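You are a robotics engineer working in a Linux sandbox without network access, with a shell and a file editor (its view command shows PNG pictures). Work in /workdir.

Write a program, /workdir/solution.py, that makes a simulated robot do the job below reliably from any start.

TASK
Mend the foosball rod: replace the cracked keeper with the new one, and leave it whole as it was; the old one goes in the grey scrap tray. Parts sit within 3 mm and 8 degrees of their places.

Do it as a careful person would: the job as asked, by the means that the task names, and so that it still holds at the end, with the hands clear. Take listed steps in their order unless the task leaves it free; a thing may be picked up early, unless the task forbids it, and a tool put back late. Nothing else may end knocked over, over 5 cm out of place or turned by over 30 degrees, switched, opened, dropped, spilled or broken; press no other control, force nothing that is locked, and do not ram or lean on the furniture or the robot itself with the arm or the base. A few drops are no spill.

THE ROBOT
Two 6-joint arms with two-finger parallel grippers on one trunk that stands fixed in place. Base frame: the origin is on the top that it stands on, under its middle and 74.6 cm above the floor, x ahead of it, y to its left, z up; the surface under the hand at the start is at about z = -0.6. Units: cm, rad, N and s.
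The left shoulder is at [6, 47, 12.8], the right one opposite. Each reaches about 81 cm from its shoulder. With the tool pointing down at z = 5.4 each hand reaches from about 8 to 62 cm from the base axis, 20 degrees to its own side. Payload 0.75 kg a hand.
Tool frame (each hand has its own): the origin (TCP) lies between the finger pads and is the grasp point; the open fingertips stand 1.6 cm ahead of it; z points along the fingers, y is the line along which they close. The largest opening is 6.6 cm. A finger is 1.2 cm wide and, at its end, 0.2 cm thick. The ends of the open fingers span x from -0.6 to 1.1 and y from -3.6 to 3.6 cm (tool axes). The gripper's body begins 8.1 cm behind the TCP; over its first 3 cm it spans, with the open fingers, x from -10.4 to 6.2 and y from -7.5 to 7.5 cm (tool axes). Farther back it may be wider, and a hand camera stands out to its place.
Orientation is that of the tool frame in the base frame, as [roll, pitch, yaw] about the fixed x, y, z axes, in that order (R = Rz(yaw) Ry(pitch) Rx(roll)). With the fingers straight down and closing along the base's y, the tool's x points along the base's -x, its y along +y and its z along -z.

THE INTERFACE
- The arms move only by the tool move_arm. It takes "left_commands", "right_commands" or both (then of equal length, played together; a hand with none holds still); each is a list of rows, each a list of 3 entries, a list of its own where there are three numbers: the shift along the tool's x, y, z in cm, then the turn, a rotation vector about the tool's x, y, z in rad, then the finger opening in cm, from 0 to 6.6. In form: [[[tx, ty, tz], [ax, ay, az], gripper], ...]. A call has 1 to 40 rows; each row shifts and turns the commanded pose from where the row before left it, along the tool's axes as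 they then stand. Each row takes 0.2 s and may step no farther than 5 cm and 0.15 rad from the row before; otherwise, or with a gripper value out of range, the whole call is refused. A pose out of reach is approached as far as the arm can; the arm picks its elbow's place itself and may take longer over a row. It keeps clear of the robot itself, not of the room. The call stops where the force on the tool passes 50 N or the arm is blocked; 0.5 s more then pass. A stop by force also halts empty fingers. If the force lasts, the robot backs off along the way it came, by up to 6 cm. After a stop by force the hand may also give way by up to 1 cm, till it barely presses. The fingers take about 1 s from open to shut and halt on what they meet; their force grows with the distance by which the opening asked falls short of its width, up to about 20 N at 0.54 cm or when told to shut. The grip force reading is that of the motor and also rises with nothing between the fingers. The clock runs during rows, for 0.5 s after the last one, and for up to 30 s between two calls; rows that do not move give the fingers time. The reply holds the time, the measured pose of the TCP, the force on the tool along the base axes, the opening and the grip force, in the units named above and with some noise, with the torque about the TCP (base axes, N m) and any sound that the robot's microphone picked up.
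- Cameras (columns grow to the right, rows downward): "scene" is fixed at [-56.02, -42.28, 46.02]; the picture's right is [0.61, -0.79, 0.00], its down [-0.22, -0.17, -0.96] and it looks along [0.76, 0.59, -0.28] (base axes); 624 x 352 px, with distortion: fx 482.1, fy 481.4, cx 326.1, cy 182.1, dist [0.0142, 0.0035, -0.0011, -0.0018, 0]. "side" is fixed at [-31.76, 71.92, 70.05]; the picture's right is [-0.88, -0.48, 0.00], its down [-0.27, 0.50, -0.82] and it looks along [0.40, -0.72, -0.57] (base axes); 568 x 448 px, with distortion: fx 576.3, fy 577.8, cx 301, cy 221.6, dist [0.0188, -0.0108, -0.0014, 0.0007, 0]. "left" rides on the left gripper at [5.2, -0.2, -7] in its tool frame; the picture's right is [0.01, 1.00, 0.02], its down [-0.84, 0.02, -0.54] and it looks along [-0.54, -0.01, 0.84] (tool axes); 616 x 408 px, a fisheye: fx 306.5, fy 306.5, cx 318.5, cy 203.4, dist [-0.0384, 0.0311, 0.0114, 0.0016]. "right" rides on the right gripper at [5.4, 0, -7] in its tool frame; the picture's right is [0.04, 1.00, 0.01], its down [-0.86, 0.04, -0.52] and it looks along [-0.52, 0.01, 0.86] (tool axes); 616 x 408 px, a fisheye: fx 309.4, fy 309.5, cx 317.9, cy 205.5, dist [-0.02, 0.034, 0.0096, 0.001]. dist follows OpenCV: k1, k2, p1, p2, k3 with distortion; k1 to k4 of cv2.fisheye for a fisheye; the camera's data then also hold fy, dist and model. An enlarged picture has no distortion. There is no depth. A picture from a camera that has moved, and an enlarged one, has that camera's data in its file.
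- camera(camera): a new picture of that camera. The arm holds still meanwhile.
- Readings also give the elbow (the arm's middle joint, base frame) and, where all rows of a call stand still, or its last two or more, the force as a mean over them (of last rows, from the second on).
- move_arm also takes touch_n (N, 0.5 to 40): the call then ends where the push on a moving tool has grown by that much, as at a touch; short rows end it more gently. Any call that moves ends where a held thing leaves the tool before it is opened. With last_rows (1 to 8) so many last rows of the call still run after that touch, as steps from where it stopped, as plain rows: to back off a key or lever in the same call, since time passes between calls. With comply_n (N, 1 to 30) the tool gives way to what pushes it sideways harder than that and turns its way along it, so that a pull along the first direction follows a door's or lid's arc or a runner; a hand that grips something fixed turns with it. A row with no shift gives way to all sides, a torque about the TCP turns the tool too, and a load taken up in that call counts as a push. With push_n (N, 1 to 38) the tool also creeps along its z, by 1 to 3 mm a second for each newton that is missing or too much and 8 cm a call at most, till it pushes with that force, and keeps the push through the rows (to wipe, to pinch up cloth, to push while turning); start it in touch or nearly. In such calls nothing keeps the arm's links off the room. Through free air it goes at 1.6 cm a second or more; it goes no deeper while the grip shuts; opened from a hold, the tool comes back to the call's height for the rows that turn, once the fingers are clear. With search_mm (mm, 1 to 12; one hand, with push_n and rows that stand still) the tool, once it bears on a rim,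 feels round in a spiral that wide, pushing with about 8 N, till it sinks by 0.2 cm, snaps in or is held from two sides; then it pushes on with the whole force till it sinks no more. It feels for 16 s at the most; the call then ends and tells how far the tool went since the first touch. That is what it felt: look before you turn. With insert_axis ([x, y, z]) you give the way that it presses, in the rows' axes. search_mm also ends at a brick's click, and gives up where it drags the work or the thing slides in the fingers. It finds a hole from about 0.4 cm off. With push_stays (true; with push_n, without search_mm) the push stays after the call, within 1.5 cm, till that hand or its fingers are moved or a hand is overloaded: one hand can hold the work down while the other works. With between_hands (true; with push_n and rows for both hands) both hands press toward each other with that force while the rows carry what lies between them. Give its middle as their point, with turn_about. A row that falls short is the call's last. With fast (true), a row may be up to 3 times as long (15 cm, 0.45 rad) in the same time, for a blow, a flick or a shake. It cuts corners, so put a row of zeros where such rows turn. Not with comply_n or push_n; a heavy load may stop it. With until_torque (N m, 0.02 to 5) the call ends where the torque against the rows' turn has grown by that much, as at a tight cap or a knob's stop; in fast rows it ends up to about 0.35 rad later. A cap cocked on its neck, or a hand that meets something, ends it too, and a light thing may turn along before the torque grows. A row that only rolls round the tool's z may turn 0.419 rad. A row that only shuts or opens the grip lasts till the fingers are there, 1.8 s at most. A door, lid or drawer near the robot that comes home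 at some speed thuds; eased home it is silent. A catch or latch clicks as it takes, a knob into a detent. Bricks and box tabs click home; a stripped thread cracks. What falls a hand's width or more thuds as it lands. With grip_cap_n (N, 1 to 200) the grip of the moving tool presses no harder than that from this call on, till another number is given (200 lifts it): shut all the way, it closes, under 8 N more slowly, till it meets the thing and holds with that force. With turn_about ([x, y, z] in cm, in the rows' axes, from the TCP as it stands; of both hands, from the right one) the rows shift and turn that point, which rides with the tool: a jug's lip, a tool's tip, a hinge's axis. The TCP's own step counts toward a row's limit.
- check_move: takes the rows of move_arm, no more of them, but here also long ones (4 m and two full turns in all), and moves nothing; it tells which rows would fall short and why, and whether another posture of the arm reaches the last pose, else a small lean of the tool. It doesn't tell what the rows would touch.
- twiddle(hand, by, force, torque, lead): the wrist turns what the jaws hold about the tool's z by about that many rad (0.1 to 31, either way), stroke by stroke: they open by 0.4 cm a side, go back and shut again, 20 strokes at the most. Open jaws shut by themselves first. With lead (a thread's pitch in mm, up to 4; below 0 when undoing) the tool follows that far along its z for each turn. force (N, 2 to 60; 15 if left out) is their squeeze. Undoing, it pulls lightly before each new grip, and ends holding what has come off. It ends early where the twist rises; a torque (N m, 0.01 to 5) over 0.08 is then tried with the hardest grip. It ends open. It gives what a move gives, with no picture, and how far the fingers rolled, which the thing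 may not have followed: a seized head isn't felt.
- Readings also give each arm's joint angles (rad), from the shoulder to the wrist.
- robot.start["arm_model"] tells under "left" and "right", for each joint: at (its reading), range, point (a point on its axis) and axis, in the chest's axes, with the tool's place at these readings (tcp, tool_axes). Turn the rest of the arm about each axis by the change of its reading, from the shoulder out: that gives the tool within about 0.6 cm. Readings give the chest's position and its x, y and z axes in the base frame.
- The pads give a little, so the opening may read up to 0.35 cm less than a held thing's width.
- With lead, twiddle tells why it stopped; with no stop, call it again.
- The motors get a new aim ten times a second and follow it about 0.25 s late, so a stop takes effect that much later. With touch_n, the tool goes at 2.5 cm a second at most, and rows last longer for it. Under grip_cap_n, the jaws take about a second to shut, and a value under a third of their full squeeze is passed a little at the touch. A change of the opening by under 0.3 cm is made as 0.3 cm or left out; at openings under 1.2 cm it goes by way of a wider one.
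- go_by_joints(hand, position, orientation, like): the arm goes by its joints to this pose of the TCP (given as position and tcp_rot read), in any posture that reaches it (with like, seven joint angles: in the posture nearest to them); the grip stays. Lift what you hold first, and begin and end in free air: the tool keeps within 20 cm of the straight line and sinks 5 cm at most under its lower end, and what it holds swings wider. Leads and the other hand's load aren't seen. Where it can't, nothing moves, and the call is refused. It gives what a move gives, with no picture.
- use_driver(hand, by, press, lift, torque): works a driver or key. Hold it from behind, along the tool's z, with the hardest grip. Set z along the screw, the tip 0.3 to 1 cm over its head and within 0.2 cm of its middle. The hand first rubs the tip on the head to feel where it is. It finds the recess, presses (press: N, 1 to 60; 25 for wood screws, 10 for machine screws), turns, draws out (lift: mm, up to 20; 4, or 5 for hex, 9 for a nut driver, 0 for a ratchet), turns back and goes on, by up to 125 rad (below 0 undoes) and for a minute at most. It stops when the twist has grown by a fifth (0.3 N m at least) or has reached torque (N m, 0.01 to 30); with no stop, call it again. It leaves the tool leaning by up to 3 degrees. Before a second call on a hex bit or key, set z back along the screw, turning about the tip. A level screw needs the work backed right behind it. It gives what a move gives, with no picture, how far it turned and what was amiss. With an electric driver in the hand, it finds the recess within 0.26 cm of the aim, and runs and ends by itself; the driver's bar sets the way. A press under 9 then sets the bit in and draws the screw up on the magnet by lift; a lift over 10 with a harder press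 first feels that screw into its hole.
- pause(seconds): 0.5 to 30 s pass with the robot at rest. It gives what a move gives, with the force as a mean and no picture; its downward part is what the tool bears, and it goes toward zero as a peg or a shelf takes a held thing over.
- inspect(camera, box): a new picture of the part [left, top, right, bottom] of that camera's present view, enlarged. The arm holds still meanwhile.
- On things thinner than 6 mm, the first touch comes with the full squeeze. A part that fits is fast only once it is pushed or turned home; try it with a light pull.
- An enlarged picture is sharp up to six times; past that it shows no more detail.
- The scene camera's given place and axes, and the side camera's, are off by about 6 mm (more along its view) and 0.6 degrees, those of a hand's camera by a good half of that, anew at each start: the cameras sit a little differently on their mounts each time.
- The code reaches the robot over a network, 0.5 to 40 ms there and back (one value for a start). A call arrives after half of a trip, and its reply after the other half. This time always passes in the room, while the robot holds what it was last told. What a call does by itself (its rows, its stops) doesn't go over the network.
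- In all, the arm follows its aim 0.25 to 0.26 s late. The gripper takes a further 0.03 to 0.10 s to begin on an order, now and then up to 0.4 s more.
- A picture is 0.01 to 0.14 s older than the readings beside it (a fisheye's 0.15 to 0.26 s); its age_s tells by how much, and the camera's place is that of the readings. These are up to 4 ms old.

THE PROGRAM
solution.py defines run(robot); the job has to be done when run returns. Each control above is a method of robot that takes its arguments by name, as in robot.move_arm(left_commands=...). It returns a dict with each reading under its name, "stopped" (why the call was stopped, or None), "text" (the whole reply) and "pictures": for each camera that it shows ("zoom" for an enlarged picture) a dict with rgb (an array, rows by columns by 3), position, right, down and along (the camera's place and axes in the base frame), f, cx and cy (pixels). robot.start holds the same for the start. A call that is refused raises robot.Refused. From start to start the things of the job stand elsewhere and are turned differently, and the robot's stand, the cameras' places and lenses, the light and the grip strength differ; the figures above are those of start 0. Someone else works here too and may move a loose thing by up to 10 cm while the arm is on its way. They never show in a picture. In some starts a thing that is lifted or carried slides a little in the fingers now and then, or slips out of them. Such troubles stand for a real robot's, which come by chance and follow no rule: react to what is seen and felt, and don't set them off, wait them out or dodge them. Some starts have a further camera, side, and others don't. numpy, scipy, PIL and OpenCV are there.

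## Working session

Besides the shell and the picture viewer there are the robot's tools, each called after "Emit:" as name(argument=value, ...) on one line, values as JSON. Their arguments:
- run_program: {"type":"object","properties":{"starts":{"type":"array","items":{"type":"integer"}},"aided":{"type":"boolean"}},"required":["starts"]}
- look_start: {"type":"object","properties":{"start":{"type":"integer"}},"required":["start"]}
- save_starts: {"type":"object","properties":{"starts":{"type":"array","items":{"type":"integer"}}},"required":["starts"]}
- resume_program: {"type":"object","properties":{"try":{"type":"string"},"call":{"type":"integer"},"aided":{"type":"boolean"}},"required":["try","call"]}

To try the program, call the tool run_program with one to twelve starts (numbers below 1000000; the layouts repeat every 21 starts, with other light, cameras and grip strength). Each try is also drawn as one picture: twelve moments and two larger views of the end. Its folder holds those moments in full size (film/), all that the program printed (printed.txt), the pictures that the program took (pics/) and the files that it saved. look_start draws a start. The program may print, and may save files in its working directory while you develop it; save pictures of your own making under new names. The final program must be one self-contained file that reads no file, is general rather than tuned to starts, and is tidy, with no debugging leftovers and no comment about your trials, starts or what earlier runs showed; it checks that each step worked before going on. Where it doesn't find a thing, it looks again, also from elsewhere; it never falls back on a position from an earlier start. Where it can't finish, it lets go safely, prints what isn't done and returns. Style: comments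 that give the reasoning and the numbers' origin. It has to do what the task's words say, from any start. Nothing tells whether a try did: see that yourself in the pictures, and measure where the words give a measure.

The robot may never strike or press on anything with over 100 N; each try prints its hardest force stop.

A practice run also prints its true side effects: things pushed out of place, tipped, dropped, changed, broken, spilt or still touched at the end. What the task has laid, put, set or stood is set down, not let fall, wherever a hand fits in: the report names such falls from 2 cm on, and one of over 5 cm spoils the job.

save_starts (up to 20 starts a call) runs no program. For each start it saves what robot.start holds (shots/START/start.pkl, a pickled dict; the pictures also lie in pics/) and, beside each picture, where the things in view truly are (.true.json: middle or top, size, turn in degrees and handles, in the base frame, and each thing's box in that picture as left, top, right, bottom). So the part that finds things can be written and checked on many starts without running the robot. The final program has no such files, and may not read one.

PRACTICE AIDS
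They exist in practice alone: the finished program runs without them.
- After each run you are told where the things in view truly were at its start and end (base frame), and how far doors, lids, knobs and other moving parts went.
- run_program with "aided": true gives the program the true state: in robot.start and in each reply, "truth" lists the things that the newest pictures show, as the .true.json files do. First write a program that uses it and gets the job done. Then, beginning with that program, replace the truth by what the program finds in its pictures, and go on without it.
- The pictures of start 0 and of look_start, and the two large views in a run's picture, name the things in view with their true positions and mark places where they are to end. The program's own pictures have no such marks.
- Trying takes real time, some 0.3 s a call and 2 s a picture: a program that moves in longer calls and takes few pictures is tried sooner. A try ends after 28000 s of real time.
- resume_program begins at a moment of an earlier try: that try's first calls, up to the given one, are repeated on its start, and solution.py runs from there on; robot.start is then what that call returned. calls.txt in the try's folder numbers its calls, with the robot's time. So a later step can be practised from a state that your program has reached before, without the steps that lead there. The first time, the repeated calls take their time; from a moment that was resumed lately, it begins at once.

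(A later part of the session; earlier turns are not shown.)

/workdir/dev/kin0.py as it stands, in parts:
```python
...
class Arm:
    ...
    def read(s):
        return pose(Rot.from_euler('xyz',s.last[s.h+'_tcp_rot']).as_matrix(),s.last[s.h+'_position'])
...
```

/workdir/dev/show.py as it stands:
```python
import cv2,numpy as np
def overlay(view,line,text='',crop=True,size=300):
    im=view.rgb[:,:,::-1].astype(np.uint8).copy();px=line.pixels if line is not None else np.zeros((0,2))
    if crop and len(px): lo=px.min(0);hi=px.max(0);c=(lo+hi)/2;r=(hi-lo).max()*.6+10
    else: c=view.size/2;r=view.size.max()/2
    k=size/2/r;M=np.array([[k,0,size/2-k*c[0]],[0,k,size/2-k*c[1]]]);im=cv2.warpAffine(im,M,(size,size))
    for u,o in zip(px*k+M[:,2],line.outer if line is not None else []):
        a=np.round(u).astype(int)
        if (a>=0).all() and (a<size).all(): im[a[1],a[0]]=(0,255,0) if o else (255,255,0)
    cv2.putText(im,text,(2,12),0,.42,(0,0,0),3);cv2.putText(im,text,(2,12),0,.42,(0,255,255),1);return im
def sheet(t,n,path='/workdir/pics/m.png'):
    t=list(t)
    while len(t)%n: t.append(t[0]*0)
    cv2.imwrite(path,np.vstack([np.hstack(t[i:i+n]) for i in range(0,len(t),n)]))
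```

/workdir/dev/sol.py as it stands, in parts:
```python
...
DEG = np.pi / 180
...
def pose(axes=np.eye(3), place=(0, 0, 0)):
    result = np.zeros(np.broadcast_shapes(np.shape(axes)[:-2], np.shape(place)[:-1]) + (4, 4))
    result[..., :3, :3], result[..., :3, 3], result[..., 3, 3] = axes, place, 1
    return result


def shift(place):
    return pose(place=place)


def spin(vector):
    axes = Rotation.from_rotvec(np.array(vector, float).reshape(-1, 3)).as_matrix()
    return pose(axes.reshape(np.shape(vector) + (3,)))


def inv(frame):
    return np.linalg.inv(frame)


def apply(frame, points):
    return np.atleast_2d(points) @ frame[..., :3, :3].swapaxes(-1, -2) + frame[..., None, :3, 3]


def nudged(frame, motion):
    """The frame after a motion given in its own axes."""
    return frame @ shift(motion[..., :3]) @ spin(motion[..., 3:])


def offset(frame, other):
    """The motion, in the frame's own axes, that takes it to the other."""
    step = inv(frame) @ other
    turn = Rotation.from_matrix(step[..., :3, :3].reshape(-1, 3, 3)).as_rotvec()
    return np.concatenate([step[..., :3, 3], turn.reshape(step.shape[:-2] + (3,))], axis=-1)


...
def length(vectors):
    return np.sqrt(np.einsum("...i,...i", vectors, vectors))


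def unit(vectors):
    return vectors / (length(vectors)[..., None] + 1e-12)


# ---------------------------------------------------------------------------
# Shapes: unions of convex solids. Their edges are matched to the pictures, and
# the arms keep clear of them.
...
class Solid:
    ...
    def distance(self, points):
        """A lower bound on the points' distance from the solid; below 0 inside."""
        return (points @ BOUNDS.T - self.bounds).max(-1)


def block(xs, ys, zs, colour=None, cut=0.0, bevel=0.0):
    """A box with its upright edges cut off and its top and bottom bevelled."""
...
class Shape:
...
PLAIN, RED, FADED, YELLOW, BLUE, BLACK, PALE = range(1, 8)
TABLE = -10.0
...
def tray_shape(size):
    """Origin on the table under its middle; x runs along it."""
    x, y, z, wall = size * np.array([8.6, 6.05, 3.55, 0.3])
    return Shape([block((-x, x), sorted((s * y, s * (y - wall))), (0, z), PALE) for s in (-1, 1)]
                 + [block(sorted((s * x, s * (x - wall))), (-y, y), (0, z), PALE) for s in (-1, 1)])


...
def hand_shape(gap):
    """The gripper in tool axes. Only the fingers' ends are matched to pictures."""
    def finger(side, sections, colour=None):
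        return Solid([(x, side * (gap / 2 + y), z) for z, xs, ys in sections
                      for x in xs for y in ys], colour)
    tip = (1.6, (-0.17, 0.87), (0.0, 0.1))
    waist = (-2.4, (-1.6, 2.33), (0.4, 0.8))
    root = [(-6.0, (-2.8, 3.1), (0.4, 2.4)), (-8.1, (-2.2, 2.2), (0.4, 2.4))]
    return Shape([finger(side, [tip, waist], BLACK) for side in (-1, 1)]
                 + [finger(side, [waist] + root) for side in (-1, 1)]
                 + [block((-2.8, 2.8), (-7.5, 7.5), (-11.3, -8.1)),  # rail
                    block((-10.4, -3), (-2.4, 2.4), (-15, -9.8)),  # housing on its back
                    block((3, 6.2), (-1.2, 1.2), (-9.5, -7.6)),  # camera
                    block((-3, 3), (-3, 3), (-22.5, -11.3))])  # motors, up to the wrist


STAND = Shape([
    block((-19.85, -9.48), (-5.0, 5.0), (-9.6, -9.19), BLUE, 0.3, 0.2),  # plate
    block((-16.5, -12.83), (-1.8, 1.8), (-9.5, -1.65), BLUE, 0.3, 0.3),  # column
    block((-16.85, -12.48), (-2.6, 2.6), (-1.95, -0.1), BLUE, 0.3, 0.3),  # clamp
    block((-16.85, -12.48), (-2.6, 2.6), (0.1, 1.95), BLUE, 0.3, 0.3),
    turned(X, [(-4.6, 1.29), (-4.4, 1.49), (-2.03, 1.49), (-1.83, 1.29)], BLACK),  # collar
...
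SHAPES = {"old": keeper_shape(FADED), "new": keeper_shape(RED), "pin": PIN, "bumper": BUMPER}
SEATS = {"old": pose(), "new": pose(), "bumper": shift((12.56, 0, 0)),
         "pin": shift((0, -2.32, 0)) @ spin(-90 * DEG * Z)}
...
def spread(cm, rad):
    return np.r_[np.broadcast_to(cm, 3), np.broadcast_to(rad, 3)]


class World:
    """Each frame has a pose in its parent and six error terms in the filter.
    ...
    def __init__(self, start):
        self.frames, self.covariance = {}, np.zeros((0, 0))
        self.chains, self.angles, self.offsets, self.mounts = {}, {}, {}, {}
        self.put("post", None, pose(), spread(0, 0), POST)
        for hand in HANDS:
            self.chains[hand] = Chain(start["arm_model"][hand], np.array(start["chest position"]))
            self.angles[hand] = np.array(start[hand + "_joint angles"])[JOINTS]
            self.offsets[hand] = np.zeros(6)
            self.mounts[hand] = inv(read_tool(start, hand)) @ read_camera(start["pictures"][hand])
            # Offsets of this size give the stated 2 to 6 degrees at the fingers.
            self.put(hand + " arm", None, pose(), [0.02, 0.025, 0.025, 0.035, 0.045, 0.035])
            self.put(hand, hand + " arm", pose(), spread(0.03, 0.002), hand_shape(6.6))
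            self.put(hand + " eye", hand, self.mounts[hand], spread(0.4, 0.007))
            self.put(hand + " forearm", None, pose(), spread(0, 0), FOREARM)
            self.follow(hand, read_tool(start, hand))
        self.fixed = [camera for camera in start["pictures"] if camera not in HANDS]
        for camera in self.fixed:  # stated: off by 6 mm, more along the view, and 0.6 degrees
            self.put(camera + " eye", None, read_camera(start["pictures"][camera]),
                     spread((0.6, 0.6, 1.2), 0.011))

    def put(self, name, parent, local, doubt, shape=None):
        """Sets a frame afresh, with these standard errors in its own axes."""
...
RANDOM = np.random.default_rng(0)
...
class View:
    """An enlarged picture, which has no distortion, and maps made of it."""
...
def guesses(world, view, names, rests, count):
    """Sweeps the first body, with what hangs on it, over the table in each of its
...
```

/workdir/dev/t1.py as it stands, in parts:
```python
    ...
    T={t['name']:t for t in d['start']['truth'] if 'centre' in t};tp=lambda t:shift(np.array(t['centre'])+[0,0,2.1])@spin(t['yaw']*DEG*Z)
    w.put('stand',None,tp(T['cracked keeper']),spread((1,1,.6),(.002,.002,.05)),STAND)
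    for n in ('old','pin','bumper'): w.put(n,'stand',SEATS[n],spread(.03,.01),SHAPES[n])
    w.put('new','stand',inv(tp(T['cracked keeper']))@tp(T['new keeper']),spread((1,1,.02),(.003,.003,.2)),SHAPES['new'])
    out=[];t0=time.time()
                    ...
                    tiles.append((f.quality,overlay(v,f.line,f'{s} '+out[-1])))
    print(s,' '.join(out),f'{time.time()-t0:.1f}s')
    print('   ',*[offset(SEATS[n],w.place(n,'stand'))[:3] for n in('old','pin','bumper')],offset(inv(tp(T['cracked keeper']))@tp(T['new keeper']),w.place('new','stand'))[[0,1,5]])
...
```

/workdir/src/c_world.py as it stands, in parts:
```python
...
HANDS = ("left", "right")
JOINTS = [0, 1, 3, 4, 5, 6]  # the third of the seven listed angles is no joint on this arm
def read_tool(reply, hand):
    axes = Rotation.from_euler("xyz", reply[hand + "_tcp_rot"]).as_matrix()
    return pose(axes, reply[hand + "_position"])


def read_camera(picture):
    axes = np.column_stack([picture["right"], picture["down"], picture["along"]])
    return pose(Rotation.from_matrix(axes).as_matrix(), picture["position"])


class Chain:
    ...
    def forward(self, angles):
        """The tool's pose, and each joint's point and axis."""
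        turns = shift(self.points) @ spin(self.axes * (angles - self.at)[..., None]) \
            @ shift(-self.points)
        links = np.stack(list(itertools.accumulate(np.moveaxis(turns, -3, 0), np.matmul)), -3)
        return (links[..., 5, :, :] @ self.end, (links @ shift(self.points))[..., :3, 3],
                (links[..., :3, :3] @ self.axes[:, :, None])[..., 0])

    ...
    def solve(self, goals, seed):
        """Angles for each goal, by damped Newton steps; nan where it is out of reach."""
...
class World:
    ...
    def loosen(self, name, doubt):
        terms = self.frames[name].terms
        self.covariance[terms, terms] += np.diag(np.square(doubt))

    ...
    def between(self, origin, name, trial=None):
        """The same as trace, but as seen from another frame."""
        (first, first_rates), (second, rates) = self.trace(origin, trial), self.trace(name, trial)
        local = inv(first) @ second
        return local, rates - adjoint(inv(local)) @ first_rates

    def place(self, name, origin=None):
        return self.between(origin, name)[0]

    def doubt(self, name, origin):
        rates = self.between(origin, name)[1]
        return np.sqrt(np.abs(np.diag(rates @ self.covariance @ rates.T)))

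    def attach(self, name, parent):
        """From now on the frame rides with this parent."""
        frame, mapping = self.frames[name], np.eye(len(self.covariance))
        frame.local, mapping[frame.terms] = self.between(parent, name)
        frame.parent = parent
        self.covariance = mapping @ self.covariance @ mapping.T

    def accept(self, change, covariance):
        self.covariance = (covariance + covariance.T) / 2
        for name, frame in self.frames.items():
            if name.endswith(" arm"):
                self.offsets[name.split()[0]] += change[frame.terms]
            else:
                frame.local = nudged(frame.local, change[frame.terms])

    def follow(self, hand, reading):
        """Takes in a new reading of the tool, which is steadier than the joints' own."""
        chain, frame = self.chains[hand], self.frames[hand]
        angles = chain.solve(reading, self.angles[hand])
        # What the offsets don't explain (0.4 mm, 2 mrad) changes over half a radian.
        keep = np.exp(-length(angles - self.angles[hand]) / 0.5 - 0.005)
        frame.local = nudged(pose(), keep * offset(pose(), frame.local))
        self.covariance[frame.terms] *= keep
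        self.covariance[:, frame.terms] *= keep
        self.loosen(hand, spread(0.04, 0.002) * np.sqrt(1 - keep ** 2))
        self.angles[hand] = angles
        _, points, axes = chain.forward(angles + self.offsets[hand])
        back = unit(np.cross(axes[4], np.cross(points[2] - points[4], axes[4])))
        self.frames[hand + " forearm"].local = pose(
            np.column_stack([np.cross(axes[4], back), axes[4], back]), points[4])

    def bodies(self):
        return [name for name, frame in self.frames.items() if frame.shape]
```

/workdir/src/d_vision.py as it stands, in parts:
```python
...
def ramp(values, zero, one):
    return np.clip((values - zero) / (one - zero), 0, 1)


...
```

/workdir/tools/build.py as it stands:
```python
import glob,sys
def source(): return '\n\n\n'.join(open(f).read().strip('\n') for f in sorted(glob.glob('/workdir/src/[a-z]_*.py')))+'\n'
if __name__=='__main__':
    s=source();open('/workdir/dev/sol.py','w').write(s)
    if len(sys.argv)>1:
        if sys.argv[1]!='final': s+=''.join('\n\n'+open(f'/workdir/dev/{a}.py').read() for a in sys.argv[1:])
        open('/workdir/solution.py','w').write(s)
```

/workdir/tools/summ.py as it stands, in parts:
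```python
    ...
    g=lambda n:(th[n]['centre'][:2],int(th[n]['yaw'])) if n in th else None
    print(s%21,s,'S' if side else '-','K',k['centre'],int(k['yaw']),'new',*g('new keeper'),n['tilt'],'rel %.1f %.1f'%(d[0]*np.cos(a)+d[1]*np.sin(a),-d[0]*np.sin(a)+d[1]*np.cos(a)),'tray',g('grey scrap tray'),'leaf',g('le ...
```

View /workdir/pics/m.png

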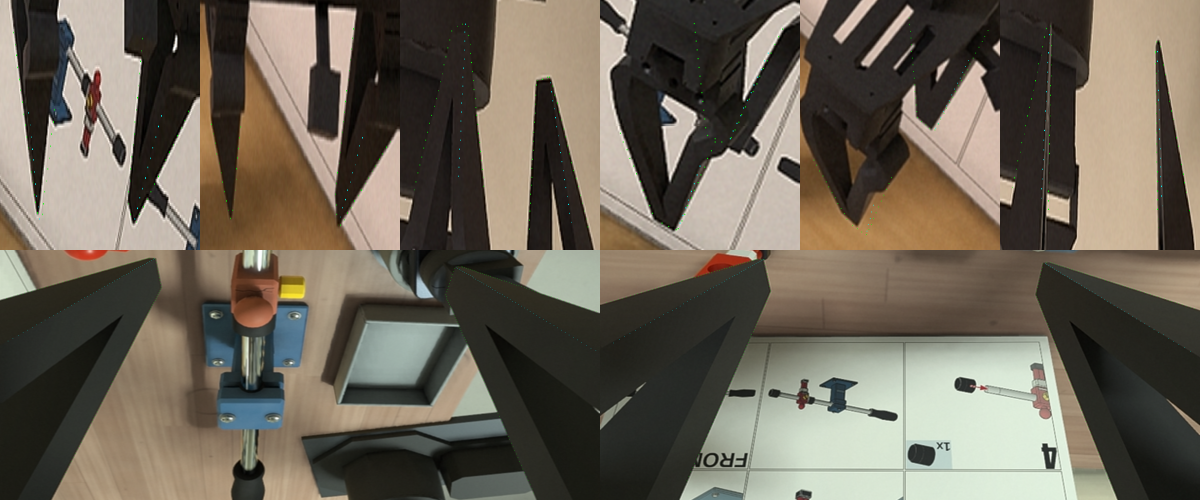

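```bash
cd /workdir; python3 - <<'E'
s=open('src/b_things.py').read()
a=s.index("    tip = (1.6");b=s.index("                 + [block((-2.8")
s=s[:a]+'''    end = [(1.6, (-0.17, 0.85), (0.02, 0.18)), (-3.2, (-1.8, 1.8), (0.45, 2.3))]
    # The root overlaps the end, and so hides the seam between them.
    root = [(-2.9, (-1.8, 1.8), (0.4, 2.3)), (-5.5, (-2.7, 2.5), (0.4, 2.6)),
            (-8.1, (-2.2, 2.2), (0.4, 2.6))]
    return Shape([finger(side, end, BLACK) for side in (-1, 1)]
                 + [finger(side, root) for side in (-1, 1)]
'''+s[b:]
open('src/b_things.py','w').write(s)
s=open('src/c_world.py').read().replace("spread(0.4, 0.007)","spread(0.3, 0.006)");open('src/c_world.py','w').write(s)
E
cat > dev/t4.py <<'E'
import sys,pickle,time,glob,json;sys.path.insert(0,'/workdir/dev')
from sol import *
from show import *
np.set_printoptions(precision=1,suppress=True,linewidth=200)
tiles=[]
for s in map(int,sys.argv[1:]):
    d=pickle.load(open(f'/workdir/shots/{s}/start.pkl','rb'));T={}
    for f in glob.glob(f'/workdir/shots/{s}/**/*.true.json',recursive=True):
        t=json.load(open(f));T.update({x['name']:x for x in (t if isinstance(t,list) else t['things']) if 'centre' in x})
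    out=[];t0=time.time()
    for cam in ('scene','side'):
        w=World(d);v=View(cam,d['pictures'][cam])
        w.put('stand',None,pose(),spread(0,0),STAND)
        for n in ('old','pin','bumper'): w.put(n,'stand',SEATS[n],spread(.03,.01),SHAPES[n])
        w.put('new',None,pose(),spread(0,0),SHAPES['new']);w.put('tray',None,pose(),spread(0,0),tray_shape(1))
        for names,tn,rests in [(['stand','old','pin','bumper'],'cracked keeper',shift(9.5*Z)@spin(np.arange(-135,-44,5)[:,None]*DEG*Z)),(['new'],'new keeper',shift(8.15*Z)@spin(np.arange(0,180,45)[:,None]*DEG*Z)),(['tray'],'grey scrap tray',shift(-.5*Z)@spin(np.arange(0,180,10)[:,None]*DEG*Z))]:
            G=guesses(w,v,names,rests,4)
            if tn in T:
                e=[length(g[:2,3]-T[tn]['centre'][:2]) for g in G];out.append(f'{names[0]} #{np.argmin(e)} {min(e):4.1f}')
            else: out.append(f'{names[0]} {G[0][:2,3]}')
    print(s,' | '.join(out),f'{time.time()-t0:.1f}s',flush=True)
E
export OMP_NUM_THREADS=1 OPENBLAS_NUM_THREADS=1; python3 tools/build.py; python3 dev/t4.py $(seq 0 15) > /tmp/a & python3 dev/t4.py 16 17 18 19 $(seq 21 33) >/tmp/b; wait; cat /tmp/a /tmp/b
```

```text
0 stand #0  1.7 | new #2  0.9 | tray #2  2.6 | stand #0  1.1 | new #0  0.9 | tray #0  0.5 3.9s
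1 stand [16.  -3.6] | new [  8.8 -13.2] | tray [ 1.  25.8] | stand [17.8 -4.2] | new [ 10.6 -14.4] | tray [ 5.2 16.8] 3.6s
2 stand #0  1.2 | new #0  0.3 | tray #2  1.1 | stand #0  0.9 | new #0  1.1 | tray #0  1.2 3.2s
3 stand #0  2.3 | new #0  2.7 | tray #1  3.0 | stand #0  0.7 | new #0  0.3 | tray #0  0.9 3.1s
4 stand #0  0.4 | new #0  0.6 | tray #1  6.8 | stand #0  0.2 | new #0  0.3 | tray #0  1.0 2.8s
5 stand #0  0.5 | new #0  0.5 | tray #0  0.3 | stand #0  1.0 | new #0  0.6 | tray #1  0.3 3.0s
6 stand #1  1.0 | new #0  2.1 | tray #0  1.9 | stand #0  1.4 | new #0  2.3 | tray #0  1.4 3.3s
7 stand #0  1.7 | new #0  1.8 | tray #2  0.9 | stand #0  0.4 | new #0  0.8 | tray #0  0.4 3.1s
8 stand #0  3.0 | new #3  0.8 | tray #0  7.7 | stand #0  0.3 | new #0  0.6 | tray #0  0.5 3.1s
9 stand #0  0.2 | new #0  0.3 | tray #3  8.7 | stand #0  0.7 | new #0  1.3 | tray #0  1.2 3.4s
10 stand #3  1.7 | new #3  1.2 | tray [-5.6 19.8] | stand #0  2.0 | new #0  1.9 | tray [ 0.4 13.2] 3.5s
11 stand [15.4 -3.6] | new [ 14.2 -24. ] | tray [ 37.6 -11.4] | stand [16. -3.] | new [ 14.8 -24. ] | tray [ 7.6 20.4] 3.1s
12 stand #0  0.8 | new #0  1.6 | tray #1  0.4 | stand #0  0.8 | new #0  0.8 | tray #1  2.0 3.3s
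13 stand #0  0.5 | new #0  1.3 | tray #0  1.0 | stand #0  0.9 | new #0  0.7 | tray #0  2.0 3.0s
14 stand #0  1.5 | new #0  1.3 | tray #0  2.0 | stand #0  1.0 | new #0  1.2 | tray #0  0.2 3.1s
15 stand #2  3.4 | new #3  1.4 | tray #0  1.9 | stand #0  1.2 | new #0  1.6 | tray #0  2.1 3.4s
16 stand #0  0.4 | new #0  1.1 | tray #0  1.3 | stand #0  0.4 | new #0  0.7 | tray #0  0.7 3.8s
17 stand #0  1.8 | new #0  1.6 | tray [34.  -7.2] | stand #0  0.4 | new #0  0.7 | tray [-0.8 19.8] 3.4s
18 stand #0  2.1 | new #0  1.9 | tray #3  2.6 | stand #0  1.4 | new #0  1.8 | tray #1  1.5 3.2s
19 stand #0  0.7 | new #0  0.9 | tray #0  6.2 | stand #0  0.1 | new #0  0.3 | tray #0  0.4 3.5s
21 stand #0  0.4 | new #0  0.4 | tray #0  1.0 | stand #0  0.4 | new #0  0.9 | tray #1 19.9 3.2s
22 stand [17.2 -3.6] | new [ 10.  -13.2] | tray [ 4.6 17.4] | stand [17.2 -4.2] | new [ 10.  -13.8] | tray [ 4.6 16.8] 3.5s
23 stand #0  0.9 | new #0  1.1 | tray #0  0.7 | stand #0  0.4 | new #0  0.3 | tray #0  0.3 3.2s
24 stand #0  0.8 | new #0  0.6 | tray #1  0.4 | stand #0  1.0 | new #0  0.6 | tray #1  0.8 3.3s
25 stand #0  0.4 | new #0  1.1 | tray #0  0.9 | stand #0  1.3 | new #0  0.9 | tray #0  1.7 3.2s
26 stand #0  1.2 | new #0  0.8 | tray #0  1.1 | stand #0  0.9 | new #0  1.1 | tray #0  1.2 3.0s
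27 stand #0  0.9 | new #0  0.2 | tray #1  3.6 | stand #0  1.1 | new #2  1.9 | tray #0  0.3 3.3s
28 stand #0  0.4 | new #0  0.6 | tray #0  0.9 | stand #0  0.8 | new #0  1.2 | tray #0  1.7 3.1s
29 stand #0  0.9 | new #0  0.8 | tray #2  1.1 | stand #0  1.0 | new #0  1.1 | tray #3 32.7 3.4s
30 stand #0  1.6 | new #1  1.1 | tray #0 28.6 | stand #0  0.8 | new #0  0.4 | tray #0  0.3 3.3s
31 stand #0  0.5 | new #0  0.5 | tray [ 2.8 15.6] | stand #0  1.5 | new #0  1.2 | tray [ 2.8 15.6] 3.1s
32 stand [16.  -4.2] | new [ 14.8 -25.2] | tray [ 7.  16.8] | stand [15.4 -4.8] | new [ 14.2 -25.2] | tray [ 7.6 19.2] 3.1s
33 stand #0  1.3 | new #0  1.1 | tray #0  1.1 | stand #0  0.8 | new #0  0.6 | tray #0  1.4 3.4s
```

```bash
cd /workdir; cat > src/e_arm.py <<'E'
# ---------------------------------------------------------------------------
# Moving. Goals are true poses of the tool in the stand's frame.
# ---------------------------------------------------------------------------

class Setback(Exception):
    """A step didn't work out; it may be tried again."""


class Arm:
    def __init__(self, robot, world, hand):
        self.robot, self.world, self.hand, self.chain = robot, world, hand, world.chains[hand]
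        self.opening = self.gap = 6.6
        self.held = None
        self.force, self.heard = np.zeros(3), ""
        # Friction leaves each joint behind its command by about this much (rad), so
        # the command leads by as much, in the direction in which the joint is to go.
        self.slack = np.array([0.002, 0.013, 0.006, 0.003, 0.003, 0.002])
        self.lead = np.zeros(6)

    @property
    def angles(self):
        return self.world.angles[self.hand]

    @property
    def tool(self):
        return self.world.place(self.hand, "stand")

    def posture(self, goals, seed=None):
        """The readings at which the tool truly stands at these goals."""
        if seed is None:  # elbow up and tool down, as at the start
            seed = self.chain.at * (1, 0, 0, 0, 0, 0) + (0, 0, 1.5, 0, 1.4, 0)
        goals = self.world.place("stand") @ goals @ inv(self.world.frames[self.hand].local)
        return self.chain.solve(goals, seed) - self.world.offsets[self.hand]

    def send(self, motions, still=1, **options):
        """One call. Still rows at its end let the arm catch up before it is read."""
        rows = [[motion[:3].tolist(), motion[3:].tolist(), self.opening]
                for motion in list(motions) + [np.zeros(6)] * still]
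        reply = self.robot.move_arm(**{self.hand + "_commands": rows}, **options)
        for hand in HANDS:
            self.world.angles[hand] = self.world.angles[hand]
            self.world.follow(hand, read_tool(reply, hand),
                              np.array(reply[hand + "_joint angles"])[JOINTS])
        self.gap = reply[self.hand + "_finger_gap"]
        self.world.frames[self.hand].shape = hand_shape(round(self.gap, 1))
        force = reply.get(self.hand + "_mean force", reply[self.hand + "_wrist_force"])
        self.force = np.array(force) @ self.world.place("stand")[:3, :3]
        self.heard += reply["text"]
        return not reply["stopped"] and "out of reach" not in reply["text"]

    def play(self, path, **options):
        """Goes through these postures, a row for each. False if the arm was stopped."""
        before, aims = self.angles, [self.angles + self.lead]
        for angles in path:
            step = angles - before
            # Steps under 1.5 mrad, a count of the encoder, don't turn a joint round.
            self.lead += (np.sign(step) * self.slack - self.lead) * (np.abs(step) > 0.0015)
            before = np.where(np.abs(step) > 0.0015, angles, before)
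            aims.append(angles + self.lead)
        tools = self.chain.tool(np.array(aims))
        motions = offset(tools[:-1], tools[1:])
        for first in range(0, len(motions), 36):
            if not self.send(motions[first:first + 36], **options):
                self.lead = np.zeros(6)  # a stop sets the command back to where the arm is
                return False
        self.lead = np.clip(aims[-1] - self.angles, -self.slack, self.slack)
        return True

    def straight(self, goal, step=1.5):
        """The postures along a straight line of the tool, so many cm apart."""
        motion = offset(self.tool, goal)
        count = 1 + int(max(length(motion[:3]) / step, length(motion[3:]) / 0.08))
        path = self.posture(nudged(self.tool, np.linspace(0, motion, count + 1)[1:]), self.angles)
        if not (np.abs(np.diff(path, axis=0, prepend=[self.angles])) < 1).all():
            raise Setback("a place is out of reach")
        return path

    def line(self, goal, step=1.5, **options):
        return self.play(self.straight(goal, step), **options)

    def settle(self, goal, within=0.08):
        """Goes straight to a goal in free air and corrects by the readings."""
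        for _ in range(7):
            miss = offset(goal, self.tool)
            if length(miss[:3]) < within and length(miss[3:]) < within / 7:
                return
            if not self.line(goal):
                raise Setback("the hand met something")

    def grip(self, opening, **options):
        self.opening = float(opening)
        self.send([], still=4, **options)

    def clearance(self, postures, ignore=(), gap=None, load=None):
        """For each posture, the least distance (up to 3 cm) from the hand and the
        forearm, and from a load (name, pose in the hand), to everything else."""
        world = self.world
        tools, joints, _ = self.chain.forward(postures + world.offsets[self.hand])
        skin = hand_shape(round(self.gap if gap is None else gap, 1)).skin
        if load:
            skin = np.vstack([skin, apply(load[1], SHAPES[load[0]].skin)])
        forearm = np.linspace(joints[:, 4], joints[:, 2], 12, axis=1)
        points = np.concatenate([apply(tools, skin), forearm], axis=1)
        girth = np.r_[np.zeros(len(skin)), np.linspace(4.5, 2.5, 12)]
        room = apply(inv(world.place("stand")), points)[..., 2] - TABLE
        if "table" in ignore:
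            room += 1.5  # fingertips may come close to it; the hand's body still may not
            room[:, :len(skin)][:, skin[:, 2] < -5] -= 1.5
        for name in set(world.bodies()) - {self.hand, self.hand + " forearm", self.held, *ignore}:
            shape, local = world.frames[name].shape, apply(inv(world.place(name)), points)
            beyond = np.maximum(local - shape.corners.max(0), shape.corners.min(0) - local)
            near = length(beyond.clip(0)) < 3 + girth
            if near.any():
                room[near] = np.min([room[near]] + [s.distance(local[near]) for s in shape.solids], 0)
        return (room - girth).min(1).clip(max=3)

    def merit(self, goals, ignore=(), gap=None):
        """How good each tool pose is: clear of things (in cm, up to 1.5), within easy
        reach, and not much tilted. Below 0 it won't do."""
        merits = np.full(goals.shape[:-2], -9.0)
        chosen = goals[..., 2, 2] < -0.3
        if chosen.any():
            postures = self.posture(goals[chosen])
            leeway = self.chain.leeway(postures)
            chosen[chosen] = usable = leeway > 0.06
            if usable.any():
                room = self.clearance(postures[usable], ignore, gap).clip(max=1.5)
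                ease = ramp(leeway[usable], -0.2, 0.35) * (0.7 - 0.3 * goals[chosen][:, 2, 2])
                merits[chosen] = np.minimum(room, room * ease)
        return merits

    def spaced(self, corners):
        """Postures along straight lines between these, a row apart, easing in and out."""
        fine = np.vstack([np.linspace(a, b, 20) for a, b in zip(corners, corners[1:])])
        tools = self.chain.tool(fine)
        steps = offset(tools[:-1], tools[1:])
        rows = np.cumsum(np.r_[0, np.maximum(length(steps[:, :3]) / 2, length(steps[:, 3:]) / 0.075)])
        marks = rows[-1] * (1 - np.cos(np.linspace(0, np.pi, int(rows[-1]) + 3)[1:])) / 2
        return np.column_stack([np.interp(marks, rows, joint) for joint in fine.T])

    def travel(self, goal):
        """Goes to a goal by the joints, over or round whatever is in the way."""
        end = self.posture(goal)
        if self.chain.leeway(end) <= 0:
            raise Setback("a place is out of reach")
        load = self.held and (self.held, self.world.place(self.held, self.hand))
        ends = self.clearance(np.array([self.angles, end]), load=load)
        places, best = self.chain.tool(np.array([self.angles, end]))[:, :3, 3], (-9, None)
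        for attempt in range(40):
            # First straight, then over ever higher lifts, then with detours as well.
            lifts = min(attempt, 5) * 3 * Z + (attempt > 5) * RANDOM.normal(0, (6, 5, 3), (2, 3))
            vias = shift(lifts) @ np.array([self.tool, goal])
            vias[:, 2, 3] = vias[:, 2, 3].clip(max=19)
            corners = self.posture(vias, np.array([self.angles, end]))
            if attempt and (self.chain.leeway(corners) < 0.02).any():
                continue
            path = self.spaced([self.angles, *(corners if attempt else []), end])
            # 2 cm of room are wanted, but near the ends only what there is.
            away = length(self.chain.tool(path)[:, None, :3, 3] - places)
            spare = (self.clearance(path, load=load) - (ends - 0.4 + 0.1 * away).min(1).clip(max=2))
            best = max(best, (spare.min(), path), key=lambda pair: pair[0])
            if best[0] >= 0:
                break
        if best[0] < -1:
            raise Setback("no free way for the arm")
        if not self.play(best[1], still=2):
            raise Setback("the arm was stopped on its way")
E
sed -i '/self.world.angles\[hand\] = self.world.angles\[hand\]/d' src/e_arm.py
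python3 - <<'E'
s=open('/workdir/src/c_world.py').read()
s=s.replace("def follow(self, hand, reading):","def follow(self, hand, reading, joints=None):").replace("chain.solve(reading, self.angles[hand])","chain.solve(reading, self.angles[hand] if joints is None else joints)")
open('/workdir/src/c_world.py','w').write(s)
E
cat > src/f_eyes.py <<'E'
# ---------------------------------------------------------------------------
# Looking: which pictures to take, and what to believe of them.
# ---------------------------------------------------------------------------

GOOD = 0.62  # a right fit has 75 to 100 % of its silhouette on edges, a chance one under half


class Eyes:
    def __init__(self, robot, world):
        self.robot, self.world = robot, world

    def view(self, camera, points=None):
        """An enlarged picture of these points (stand's frame), or a wide one without
        them. None if they lie outside the camera's view."""
        lens = self.robot.start["pictures"][camera]
        size, centre = np.array(lens["rgb"].shape[1::-1]), np.array([lens["cx"], lens["cy"]])
        # Farther out than 36 degrees a fisheye's picture stretches too much.
        limits = np.array([centre - 195, centre + 195] if camera in HANDS else [0 * size, size])
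        low, high = limits
        if points is not None:
            local = apply(self.world.place("stand", camera + " eye"), points)
            angles = np.arctan2(length(local[:, :2]), local[:, 2])[:, None].clip(max=1.4)
            radii = angles if camera in HANDS else np.tan(angles)
            pixels = (centre + lens["f"] * radii * unit(local[:, :2])).clip(*limits)
            low, high = pixels.min(0), pixels.max(0)
            if (high - low).min() < 5:
                return None
        half = np.maximum((high - low) / 2, size / 12)  # sharp up to six times
        box = np.array([(low + high) / 2 - half, (low + high) / 2 + half]).clip(0, size)
        picture = self.robot.inspect(camera=camera, box=box.astype(int).ravel().tolist())
        picture = picture["pictures"]["zoom"]
        if camera in HANDS:
            self.world.follow(camera, read_camera(picture) @ inv(self.world.mounts[camera]))
        return View(camera, picture)

    def around(self, name, margin):
        """The corners of a box round a body, in the stand's frame."""
        corners = self.world.frames[name].shape.corners
        box = itertools.product(*zip(corners.min(0) - margin, corners.max(0) + margin))
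        return apply(self.world.place(name, "stand"), list(box))

    def use(self, view, names):
        """Corrects the world by what a picture shows of a group of bodies. Returns
        for each that should show whether it did."""
        seen = {}
        while view and names:
            fit = match(self.world, view, names)
            if not fit or not fit.shares:
                break
            worst = min(fit.shares, key=fit.shares.get)
            if fit.shares[worst] >= GOOD and fit.colour > 0.4:
                self.world.accept(fit.change, fit.covariance)
                return {**seen, **dict.fromkeys(fit.shares, True)}
            seen[worst], names = False, [name for name in names if name != worst]
        return seen
E
cat > dev/hook.py <<'E'
# ---- development hooks ----
import sys as _sys,pickle as _pk,time as _time,traceback as _tb
_sys.path.insert(0,'/workdir/dev')
from show import overlay as _overlay
np.set_printoptions(precision=2,suppress=True,linewidth=220)
_L=open('log.txt','w');_T=[];_N=[0];_G={}
def LOG(*a): print(*a,file=_L,flush=True)
_match=match
def match(world,view,names):
    f=_match(world,view,names)
    if f:
        t=f"#{len(_T)} {view.eye[:2]} "+' '.join(f'{k}{v*100:.0f}' for k,v in f.shares.items())+f' c{f.colour*100:.0f}'
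        d=offset(world.place(names[0],view.eye),world.between(view.eye,names[0],f.change)[0])
        LOG('      ',t,'n',f.line.outer.sum(),'d',d[:3],(d[3:]/DEG).round(1))
        _T.append(cv2.imencode('.jpg',_overlay(view,f.line,t),[1,92])[1])
    return f
def _stack(): return '>'.join(f.name for f in _tb.extract_stack()[:-2] if f.filename==_stack.__code__.co_filename and f.name not in('run','send','play','<lambda>','<genexpr>','<listcomp>','attempt','mend'))
class _Robot:
    def __init__(s,r): s.r=r;s.start=r.start;s.Refused=r.Refused
    def __getattr__(s,k):
        def call(**a):
            _N[0]+=1;o=getattr(s.r,k)(**a)
            if k=='move_arm':
                h='left' if 'left_commands' in a else 'right';w=_G.get('w');q=np.array(o[h+'_joint angles'])[JOINTS]
                T=inv(w.place('stand'))@w.chains[h].tool(w.chains[h].solve(read_tool(o,h),q)+w.offsets[h]);F=np.array(o.get(h+'_mean force',o[h+'_wrist_force']))@w.place('stand')[:3,:3]
                x=[l for l in o['text'].split('\n') if not l.startswith(('left_','right_','clock','chest','left joints','right joints'))]
                LOG(_N[0],f"t{o['clock']:.0f}",h[0],_stack(),len(a[h+'_commands']),'p',T[:3,3],'F',F.round(0),'g',o[h+'_finger_gap'],o[h+'_grip_force'],*x)
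            elif k=='inspect':
                _G['truth']={t['name']:t for t in o.get('truth',[]) if 'centre' in t}
                LOG(_N[0],'pic',a['camera'],_stack())
            return o
        return call
_init=World.__init__
def _i(s,start): _init(s,start);_G['w']=s
World.__init__=_i
_run=run
def run(robot):
    t=_time.process_time()
    try: _run(_Robot(robot))
    finally:
        _pk.dump(_T,open('tiles.pkl','wb'));LOG('cpu',_time.process_time()-t)
E
cat > tools/tiles.py <<'E'
import sys,pickle,cv2,glob;sys.path.insert(0,'/workdir/dev')
from show import sheet
T=pickle.load(open(glob.glob(f'/workdir/runs/{sys.argv[1]}')[0]+'/tiles.pkl','rb'))
t=[cv2.imdecode(T[int(i)],1) for i in sys.argv[2:]];sheet(t,min(4,len(t)))
E
cat > tools/pics.py <<'E'
import sys,cv2,glob,numpy as np;sys.path.insert(0,'/workdir/dev')
from show import sheet
S=int(sys.argv[2]);t=[]
for n in sys.argv[3:]:
    im=cv2.imread(glob.glob(f'/workdir/runs/{sys.argv[1]}/pics/{int(n):03d}_*.png')[0]);k=S/max(im.shape);im=cv2.resize(im,None,fx=k,fy=k,interpolation=cv2.INTER_AREA)
    o=np.zeros((S,S,3),np.uint8);o[:im.shape[0],:im.shape[1]]=im[:S,:S];cv2.putText(o,n,(2,12),0,.45,(0,255,255),1);t.append(o)
sheet(t,min(len(t),1240//S))
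E
cat > dev/x1.py <<'E'
def down(az=0,tilt=0,lean=0):
    return spin(az*DEG*Z)@spin(lean*DEG*X)@spin(tilt*DEG*Y)@spin(np.pi*X)
def run(robot):
    w=World(robot.start);E=Eyes(robot,w);L,R=Arm(robot,w,'left'),Arm(robot,w,'right')
    T={t['name']:t for t in robot.start['truth'] if 'centre' in t};tp=lambda t:shift(np.array(t['centre'])+[0,0,2.1])@spin(t['yaw']*DEG*Z)
    w.put('stand',None,tp(T['cracked keeper']),spread((1,1,.6),(.002,.002,.05)),STAND)
    for n in ('old','pin','bumper'): w.put(n,'stand',SEATS[n],spread(.03,.01),SHAPES[n])
    w.put('new','stand',inv(tp(T['cracked keeper']))@tp(T['new keeper']),spread((1,1,.02),(.003,.003,.2)),SHAPES['new'])
    G=['stand','old','pin','bumper'];box=lambda a,b:np.array(list(itertools.product(*zip(a,b))))
    L.travel(shift((-25,4,15))@down(-90));R.travel(shift((25,4,15))@down(180))
    for c in w.fixed:
        E.use(E.view(c,box((-20,-5,-10),(15,5,5))),G);E.use(E.view(c,E.around('new',2)),['new']);E.use(E.view(c,box((-5,-3,-4),(15,3,5))),G)
    def hl(A,extra=()):
        v=E.view(A.hand)
        if not A.held: E.use(v,[A.hand])
        E.use(v,G)
        for n in extra: E.use(v,[n])
    def all_(A,n):
        w.loosen(n,spread(.1,.03));hl(A,[n])
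        for c in w.fixed: E.use(E.view(c,E.around(n,2)),[n])
        LOG('   =>',n,offset(SEATS[n],w.place(n,'stand'))/np.repeat([1,DEG],3),'in hand',w.place(n,A.hand)[:3,3],'doubt',w.doubt(n,'stand')/np.repeat([1,DEG],3))
    # bumper
    g=SEATS['bumper']@shift((.2,0,.4))@down(180)
    R.travel(shift(9*Z)@g);hl(R);R.settle(shift(4.5*Z)@g,.2);hl(R);R.grip(4.8);R.settle(g,.1);hl(R);R.settle(g);R.grip(0);G.remove('bumper');R.held='bumper';w.attach('bumper','right');all_(R,'bumper')
    for i in range(14): R.line(shift(.3*X)@R.tool,still=2)
    all_(R,'bumper');R.settle(shift(5*X)@g,.1);all_(R,'bumper')
    # pin
    g=SEATS['pin'][:3,3];g=shift(g)@spin(-22.5*DEG*Y)@down(-90,20)@shift((-.2,0,-.7))
    L.travel(g@shift(-10*Z));hl(L);L.grip(3.4);L.settle(g@shift(-4*Z),.2);hl(L);L.settle(g,.1);hl(L);L.settle(g);L.grip(0);G.remove('pin');L.held='pin';w.attach('pin','left');all_(L,'pin')
    for i in range(16): L.line(shift(-.3*Y)@L.tool,still=2)
    all_(L,'pin')
    # lay the bumper down
    g=shift((18,-6,TABLE+1.59))@inv(w.place('bumper','right'))
    R.travel(shift(3*Z)@g);all_(R,'bumper');R.settle(shift(.5*Z)@g)
    for i in range(5): R.line(shift(-.2*Z)@R.tool,still=2)
    R.grip(4.8);w.attach('bumper','stand');R.held=None;R.line(shift(5*Z)@R.tool);all_(R,'bumper');robot.pause(seconds=20);all_(R,'bumper')
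E
python3 tools/build.py x1 hook
```

```text
(no output)
```

Emit:
run_program(starts=[15], aided=true)

```text
start 15: the program ran to its end; ended at 109 s after 101 calls; force stops 0; side effects: fb pin is still touched; picture: runs/009_start15/film.png
truly, at the start (base frame, cm): new keeper middle [26.6, -12.2, 5.8], turned 6.0 degrees; yellow lock pin middle [18.0, -1.4, 9.3], turned -94.0 degrees; black end bumper middle [18.2, -14.0, 9.3], turned 86.0 degrees; cracked keeper middle [19.0, -1.5, 7.2], turned -94.0 degrees; leaflet middle [50.1, 7.6, 12.5], turned -88.0 degrees; figure holder middle [6.1, -18.2, 1.0], turned -109.0 degrees; grey scrap tray middle [4.9, 17.3, 0.9], turned -93.0 degrees
truly, at the end (base frame, cm): new keeper middle [26.6, -12.2, 5.8], turned 6.0 degrees; yellow lock pin middle [13.4, -0.9, 8.5], turned -96.0 degrees; black end bumper middle [11.6, -19.0, 0.9], turned -4.0 degrees; cracked keeper middle [19.0, -1.5, 7.2], turned -94.0 degrees; figure holder middle [5.8, -18.1, 1.0], turned -110.0 degrees; grey scrap tray middle [4.9, 17.3, 0.9], turned -93.0 degrees; leaflet middle [50.1, 7.6, 12.5], turned -88.0 degrees
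```

```bash
cd /workdir; grep -v "pic \|  #" runs/009_start15/log.txt | cut -c1-170
```

```text
1 t2 l travel 9 p [-25.     4.02  14.97] F [6. 6. 4.] g 6.6 0.0
2 t8 r travel 25 p [25.04  4.04 15.06] F [-5.  4.  4.] g 6.6 0.0
9 t11 r travel 11 p [12.67  0.05  9.28] F [ 7. -1. -2.] g 6.6 0.0
11 t13 r settle>line 4 p [12.69  0.13  4.88] F [0. 1. 4.] g 6.6 0.1
13 t14 r grip 4 p [12.65  0.32  4.87] F [-1.  0.  3.] g 4.79 0.0
14 t16 r settle>line 4 p [12.69  0.08  0.48] F [-1.  1.  4.] g 4.79 0.0
15 t17 r settle>line 2 p [12.72  0.03  0.32] F [-1.  1.  2.] g 4.79 0.1
17 t18 r settle>line 2 p [12.84  0.01  0.21] F [-4.  1. -2.] g 4.79 0.1
18 t19 r settle>line 2 p [12.82 -0.01  0.26] F [-6.  2. -1.] g 4.79 0.1
19 t20 r settle>line 2 p [12.74 -0.13  0.45] F [-7.  2. -0.] g 4.79 0.1
20 t20 r settle>line 2 p [12.76 -0.01  0.45] F [ 4. -1. -1.] g 4.79 0.1
21 t22 r grip 4 p [12.74  0.02  0.54] F [ 7. -2. -0.] g 3.03 30.0
   => bumper [ 0.01  0.01 -0.01 -0.01  0.14 -0.09] in hand [ 0.09 -0.01  0.54] doubt [0.03 0.03 0.03 1.69 0.43 0.44]
25 t24 r line 3 p [12.75  0.01  0.51] F [-13.   2.   0.] g 3.03 30.3
26 t25 r line 3 p [12.76  0.01  0.51] F [-21.   3.  -2.] g 3.03 30.2
27 t26 r line 3 p [12.76  0.    0.5 ] F [-24.   4.  -3.] g 3.03 30.1
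28 t27 r line 3 p [13.46  0.07  0.49] F [-8.  1.  0.] g 3.03 29.9 heard: pop
29 t28 r line 3 p [14.19  0.03  0.5 ] F [-8.  1.  0.] g 3.03 30.2
30 t29 r line 3 p [14.86  0.05  0.47] F [-7.  2.  0.] g 3.03 30.5
31 t30 r line 3 p [15.6   0.15  0.45] F [-7.  1.  0.] g 3.03 30.6
32 t32 r line 3 p [16.32  0.1   0.45] F [-7.  2.  0.] g 3.03 29.8
33 t33 r line 3 p [16.94  0.07  0.58] F [-7.  2.  0.] g 3.03 30.1
34 t34 r line 3 p [17.56  0.18  0.78] F [-7.  2. -1.] g 3.03 30.1
35 t35 r line 3 p [18.02  0.19  0.96] F [-7.  3. -1.] g 3.03 30.1
36 t36 r line 3 p [18.52  0.13  1.19] F [-7.  2. -1.] g 3.03 30.0
37 t37 r line 3 p [18.91  0.16  1.46] F [-7.  2. -1.] g 3.03 29.9
38 t38 r line 3 p [19.37  0.14  1.74] F [-7.  2. -0.] g 3.03 30.0
   => bumper [ 6.64  0.16  1.18  0.89  0.89 -0.14] in hand [ 0.11 -0.01  0.5 ] doubt [0.04 0.04 0.04 2.18 0.41 0.44]
42 t40 r settle>line 3 p [17.96  0.04  0.61] F [ 6. -2. -1.] g 3.03 30.3
43 t41 r settle>line 2 p [17.74 -0.04  0.43] F [ 6. -1. -2.] g 3.03 30.1
   => bumper [ 5.02 -0.06 -0.1  -0.5  -2.08 -0.33] in hand [ 0.11 -0.01  0.5 ] doubt [0.03 0.04 0.03 2.46 0.41 0.42]
47 t45 l travel 16 p [-4.08 -5.8   9.11] F [-1.  0.  2.] g 6.6 0.0
49 t47 l grip 4 p [-4.92 -4.99  8.1 ] F [1. 0. 3.] g 3.4 0.1
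50 t48 l settle>line 5 p [-1.9  -3.9   3.86] F [-0. -1.  3.] g 3.4 0.0
51 t49 l settle>line 2 p [-1.94 -3.82  3.71] F [-9. -1. -1.] g 3.4 0.0
52 t50 l settle>line 2 p [-1.76 -3.74  4.05] F [ 1. -1. -3.] g 3.4 0.1
54 t52 l settle>line 4 p [-0.33 -2.37  0.83] F [-8. -1.  1.] g 3.4 0.1
55 t53 l settle>line 2 p [-0.01 -2.28  0.86] F [ 1. -1.  3.] g 3.4 0.1
56 t54 l settle>line 2 p [-0.28 -2.31  0.55] F [ 2. -1.  3.] g 3.4 0.0
57 t54 l settle>line 2 p [-0.52 -2.21  0.5 ] F [-7. -1.  0.] g 3.4 0.2
58 t55 l settle>line 2 p [-0.27 -2.37  0.63] F [-7. -1.  0.] g 3.4 0.1
60 t57 l grip 4 p [-0.19 -2.35  0.67] F [-5. -1.  3.] g 1.67 29.9
   => pin [-0.02  0.1   0.01  0.04  0.28  1.19] in hand [0.21 0.01 0.72] doubt [0.02 0.02 0.02 1.07 0.93 0.78]
64 t59 l line 3 p [-0.21 -2.38  0.64] F [3. 2. 1.] g 1.67 30.3
65 t60 l line 3 p [-0.22 -2.39  0.62] F [5. 4. 2.] g 1.67 29.9
66 t61 l line 3 p [-0.26 -2.43  0.62] F [6. 7. 0.] g 1.67 30.2
67 t62 l line 3 p [-0.29 -2.44  0.59] F [9. 8. 1.] g 1.63 30.4
68 t63 l line 3 p [-0.29 -2.43  0.58] F [10. 10.  0.] g 1.63 29.5
69 t64 l line 3 p [-0.3  -2.45  0.58] F [11. 11. -0.] g 1.63 29.6
70 t65 l line 3 p [-0.3  -2.46  0.57] F [11. 13. -0.] g 1.63 29.7
71 t66 l line 3 p [-0.32 -2.48  0.56] F [16. 15.  1.] g 1.63 29.8
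72 t68 l line 3 p [-0.33 -2.66  0.55] F [14. 15.  1.] g 1.63 30.3
73 t69 l line 3 p [-0.34 -2.77  0.56] F [15. 15.  1.] g 1.63 29.5
74 t70 l line 3 p [-0.37 -2.84  0.54] F [15. 17.  0.] g 1.63 29.5
75 t71 l line 3 p [-0.37 -4.25  0.42] F [12. 15.  1.] g 1.67 29.8 heard: pop
76 t72 l line 3 p [-0.43 -5.7   0.15] F [4. 1. 0.] g 1.67 29.9
77 t73 l line 3 p [-0.56 -6.16 -0.05] F [5. 1. 0.] g 1.67 29.9
78 t74 l line 3 p [-0.59 -6.62 -0.05] F [ 5.  1. -0.] g 1.67 30.6
79 t76 l line 3 p [-0.58 -7.13 -0.14] F [7. 1. 0.] g 1.67 29.8
   => pin [ 4.66 -0.29 -0.82 -1.88  2.57 -1.73] in hand [0.17 0.   0.75] doubt [0.02 0.02 0.02 1.17 0.99 0.83]
83 t78 r travel 8 p [18.17 -5.85 -4.96] F [-1.  1.  3.] g 3.03 29.9
   => bumper [ 5.4  -5.89 -5.47  1.07 -0.    0.22] in hand [ 0.11 -0.01  0.49] doubt [0.03 0.04 0.04 2.6  0.39 0.47]
87 t79 r settle>line 3 p [18.18 -5.97 -7.45] F [-0. -0.  3.] g 3.03 29.9
88 t80 r line 3 p [18.22 -5.96 -7.63] F [-1. -0.  4.] g 3.03 30.6
89 t82 r line 3 p [18.21 -5.95 -7.83] F [-1.  1.  4.] g 3.03 30.1
90 t83 r line 3 p [18.2  -5.99 -7.87] F [ 2. -0. 14.] g 3.03 29.8
91 t84 r line 3 p [18.18 -5.98 -7.91] F [ 5. -2. 21.] g 3.03 29.9
92 t85 r line 3 p [18.15 -5.98 -7.93] F [ 6. -1. 23.] g 3.03 30.1
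93 t86 r grip 4 p [18.2  -5.81 -8.34] F [ 1.  2. 12.] g 4.76 0.0
94 t88 r line 5 p [18.31 -5.86 -3.51] F [-1.  1. -6.] g 4.79 0.1
   => bumper [ 5.4  -6.16 -8.43  1.34  0.25  0.18] in hand [ 0.05 -0.31  4.9 ] doubt [0.04 0.04 0.06 2.9  0.56 0.48]
   => bumper [ 5.39 -6.17 -8.41  1.57  0.23  0.2 ] in hand [ 0.06 -0.31  4.88] doubt [0.04 0.04 0.06 3.13 0.53 0.47]
cpu 3.466155469
```

```bash
cd /workdir; python3 tools/pics.py 009_start15 410 44 45 46 80 81 82
```

```text
Traceback (most recent call last):
  File "/workdir/tools/pics.py", line 5, in <module>
    im=cv2.imread(glob.glob(f'/workdir/runs/{sys.argv[1]}/pics/{int(n):03d}_*.png')[0]);k=S/max(im.shape);im=cv2.resize(im,None,fx=k,fy=k,interpolation=cv2.INTER_AREA)
                  ~~~~~~~~~~~~~~~~~~~~~~~~~~~~~~~~~~~~~~~~~~~~~~~~~~~~~~~~~~~~~~~~~^^^
IndexError: list index out of range
```

View /workdir/pics/m.png

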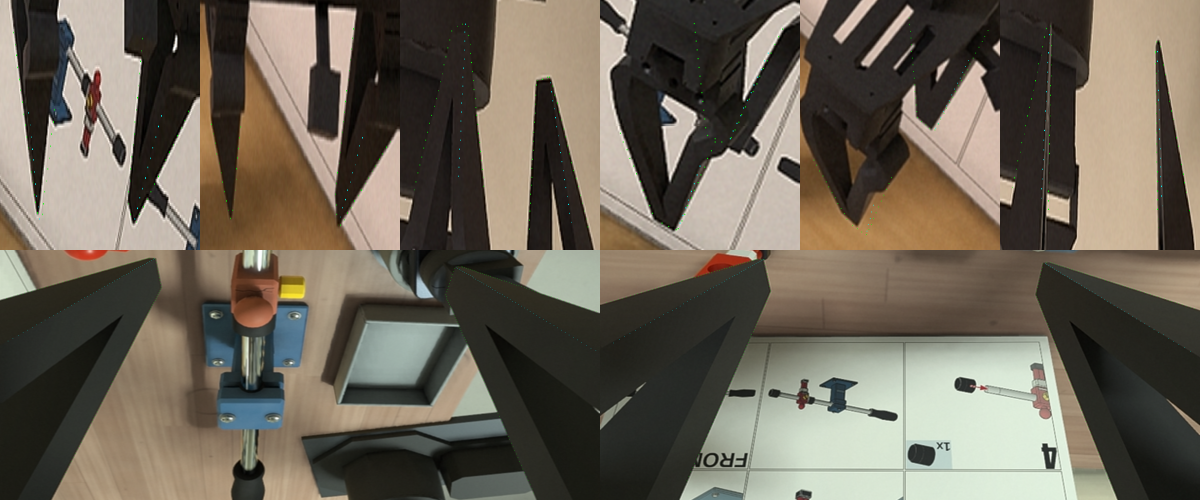

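```bash
cd /workdir; ls runs/009_start15/pics | grep png | tr '\n' ' '; sed -n '44,47p' runs/009_start15/calls.txt | cut -c1-150
```

```text
000_left.png 000_right.png 000_scene.png 000_side.png 004_zoom.png 005_zoom.png 006_zoom.png 007_zoom.png 008_zoom.png 009_zoom.png 011_zoom.png 013_zoom.png 018_zoom.png 025_zoom.png 026_zoom.png 027_zoom.png 045_zoom.png 046_zoom.png 047_zoom.png 050_zoom.png 051_zoom.png 052_zoom.png 055_zoom.png 061_zoom.png 068_zoom.png 070_zoom.png 071_zoom.png 072_zoom.png 092_zoom.png 093_zoom.png 094_zoom.png 097_zoom.png 098_zoom.png 099_zoom.png 109_zoom.png 110_zoom.png 111_zoom.png 114_zoom.png 115_zoom.png 116_zoom.png 44 40.7 s inspect
45 40.8 s inspect
46 40.9 s inspect
47 44.6 s move_arm
```

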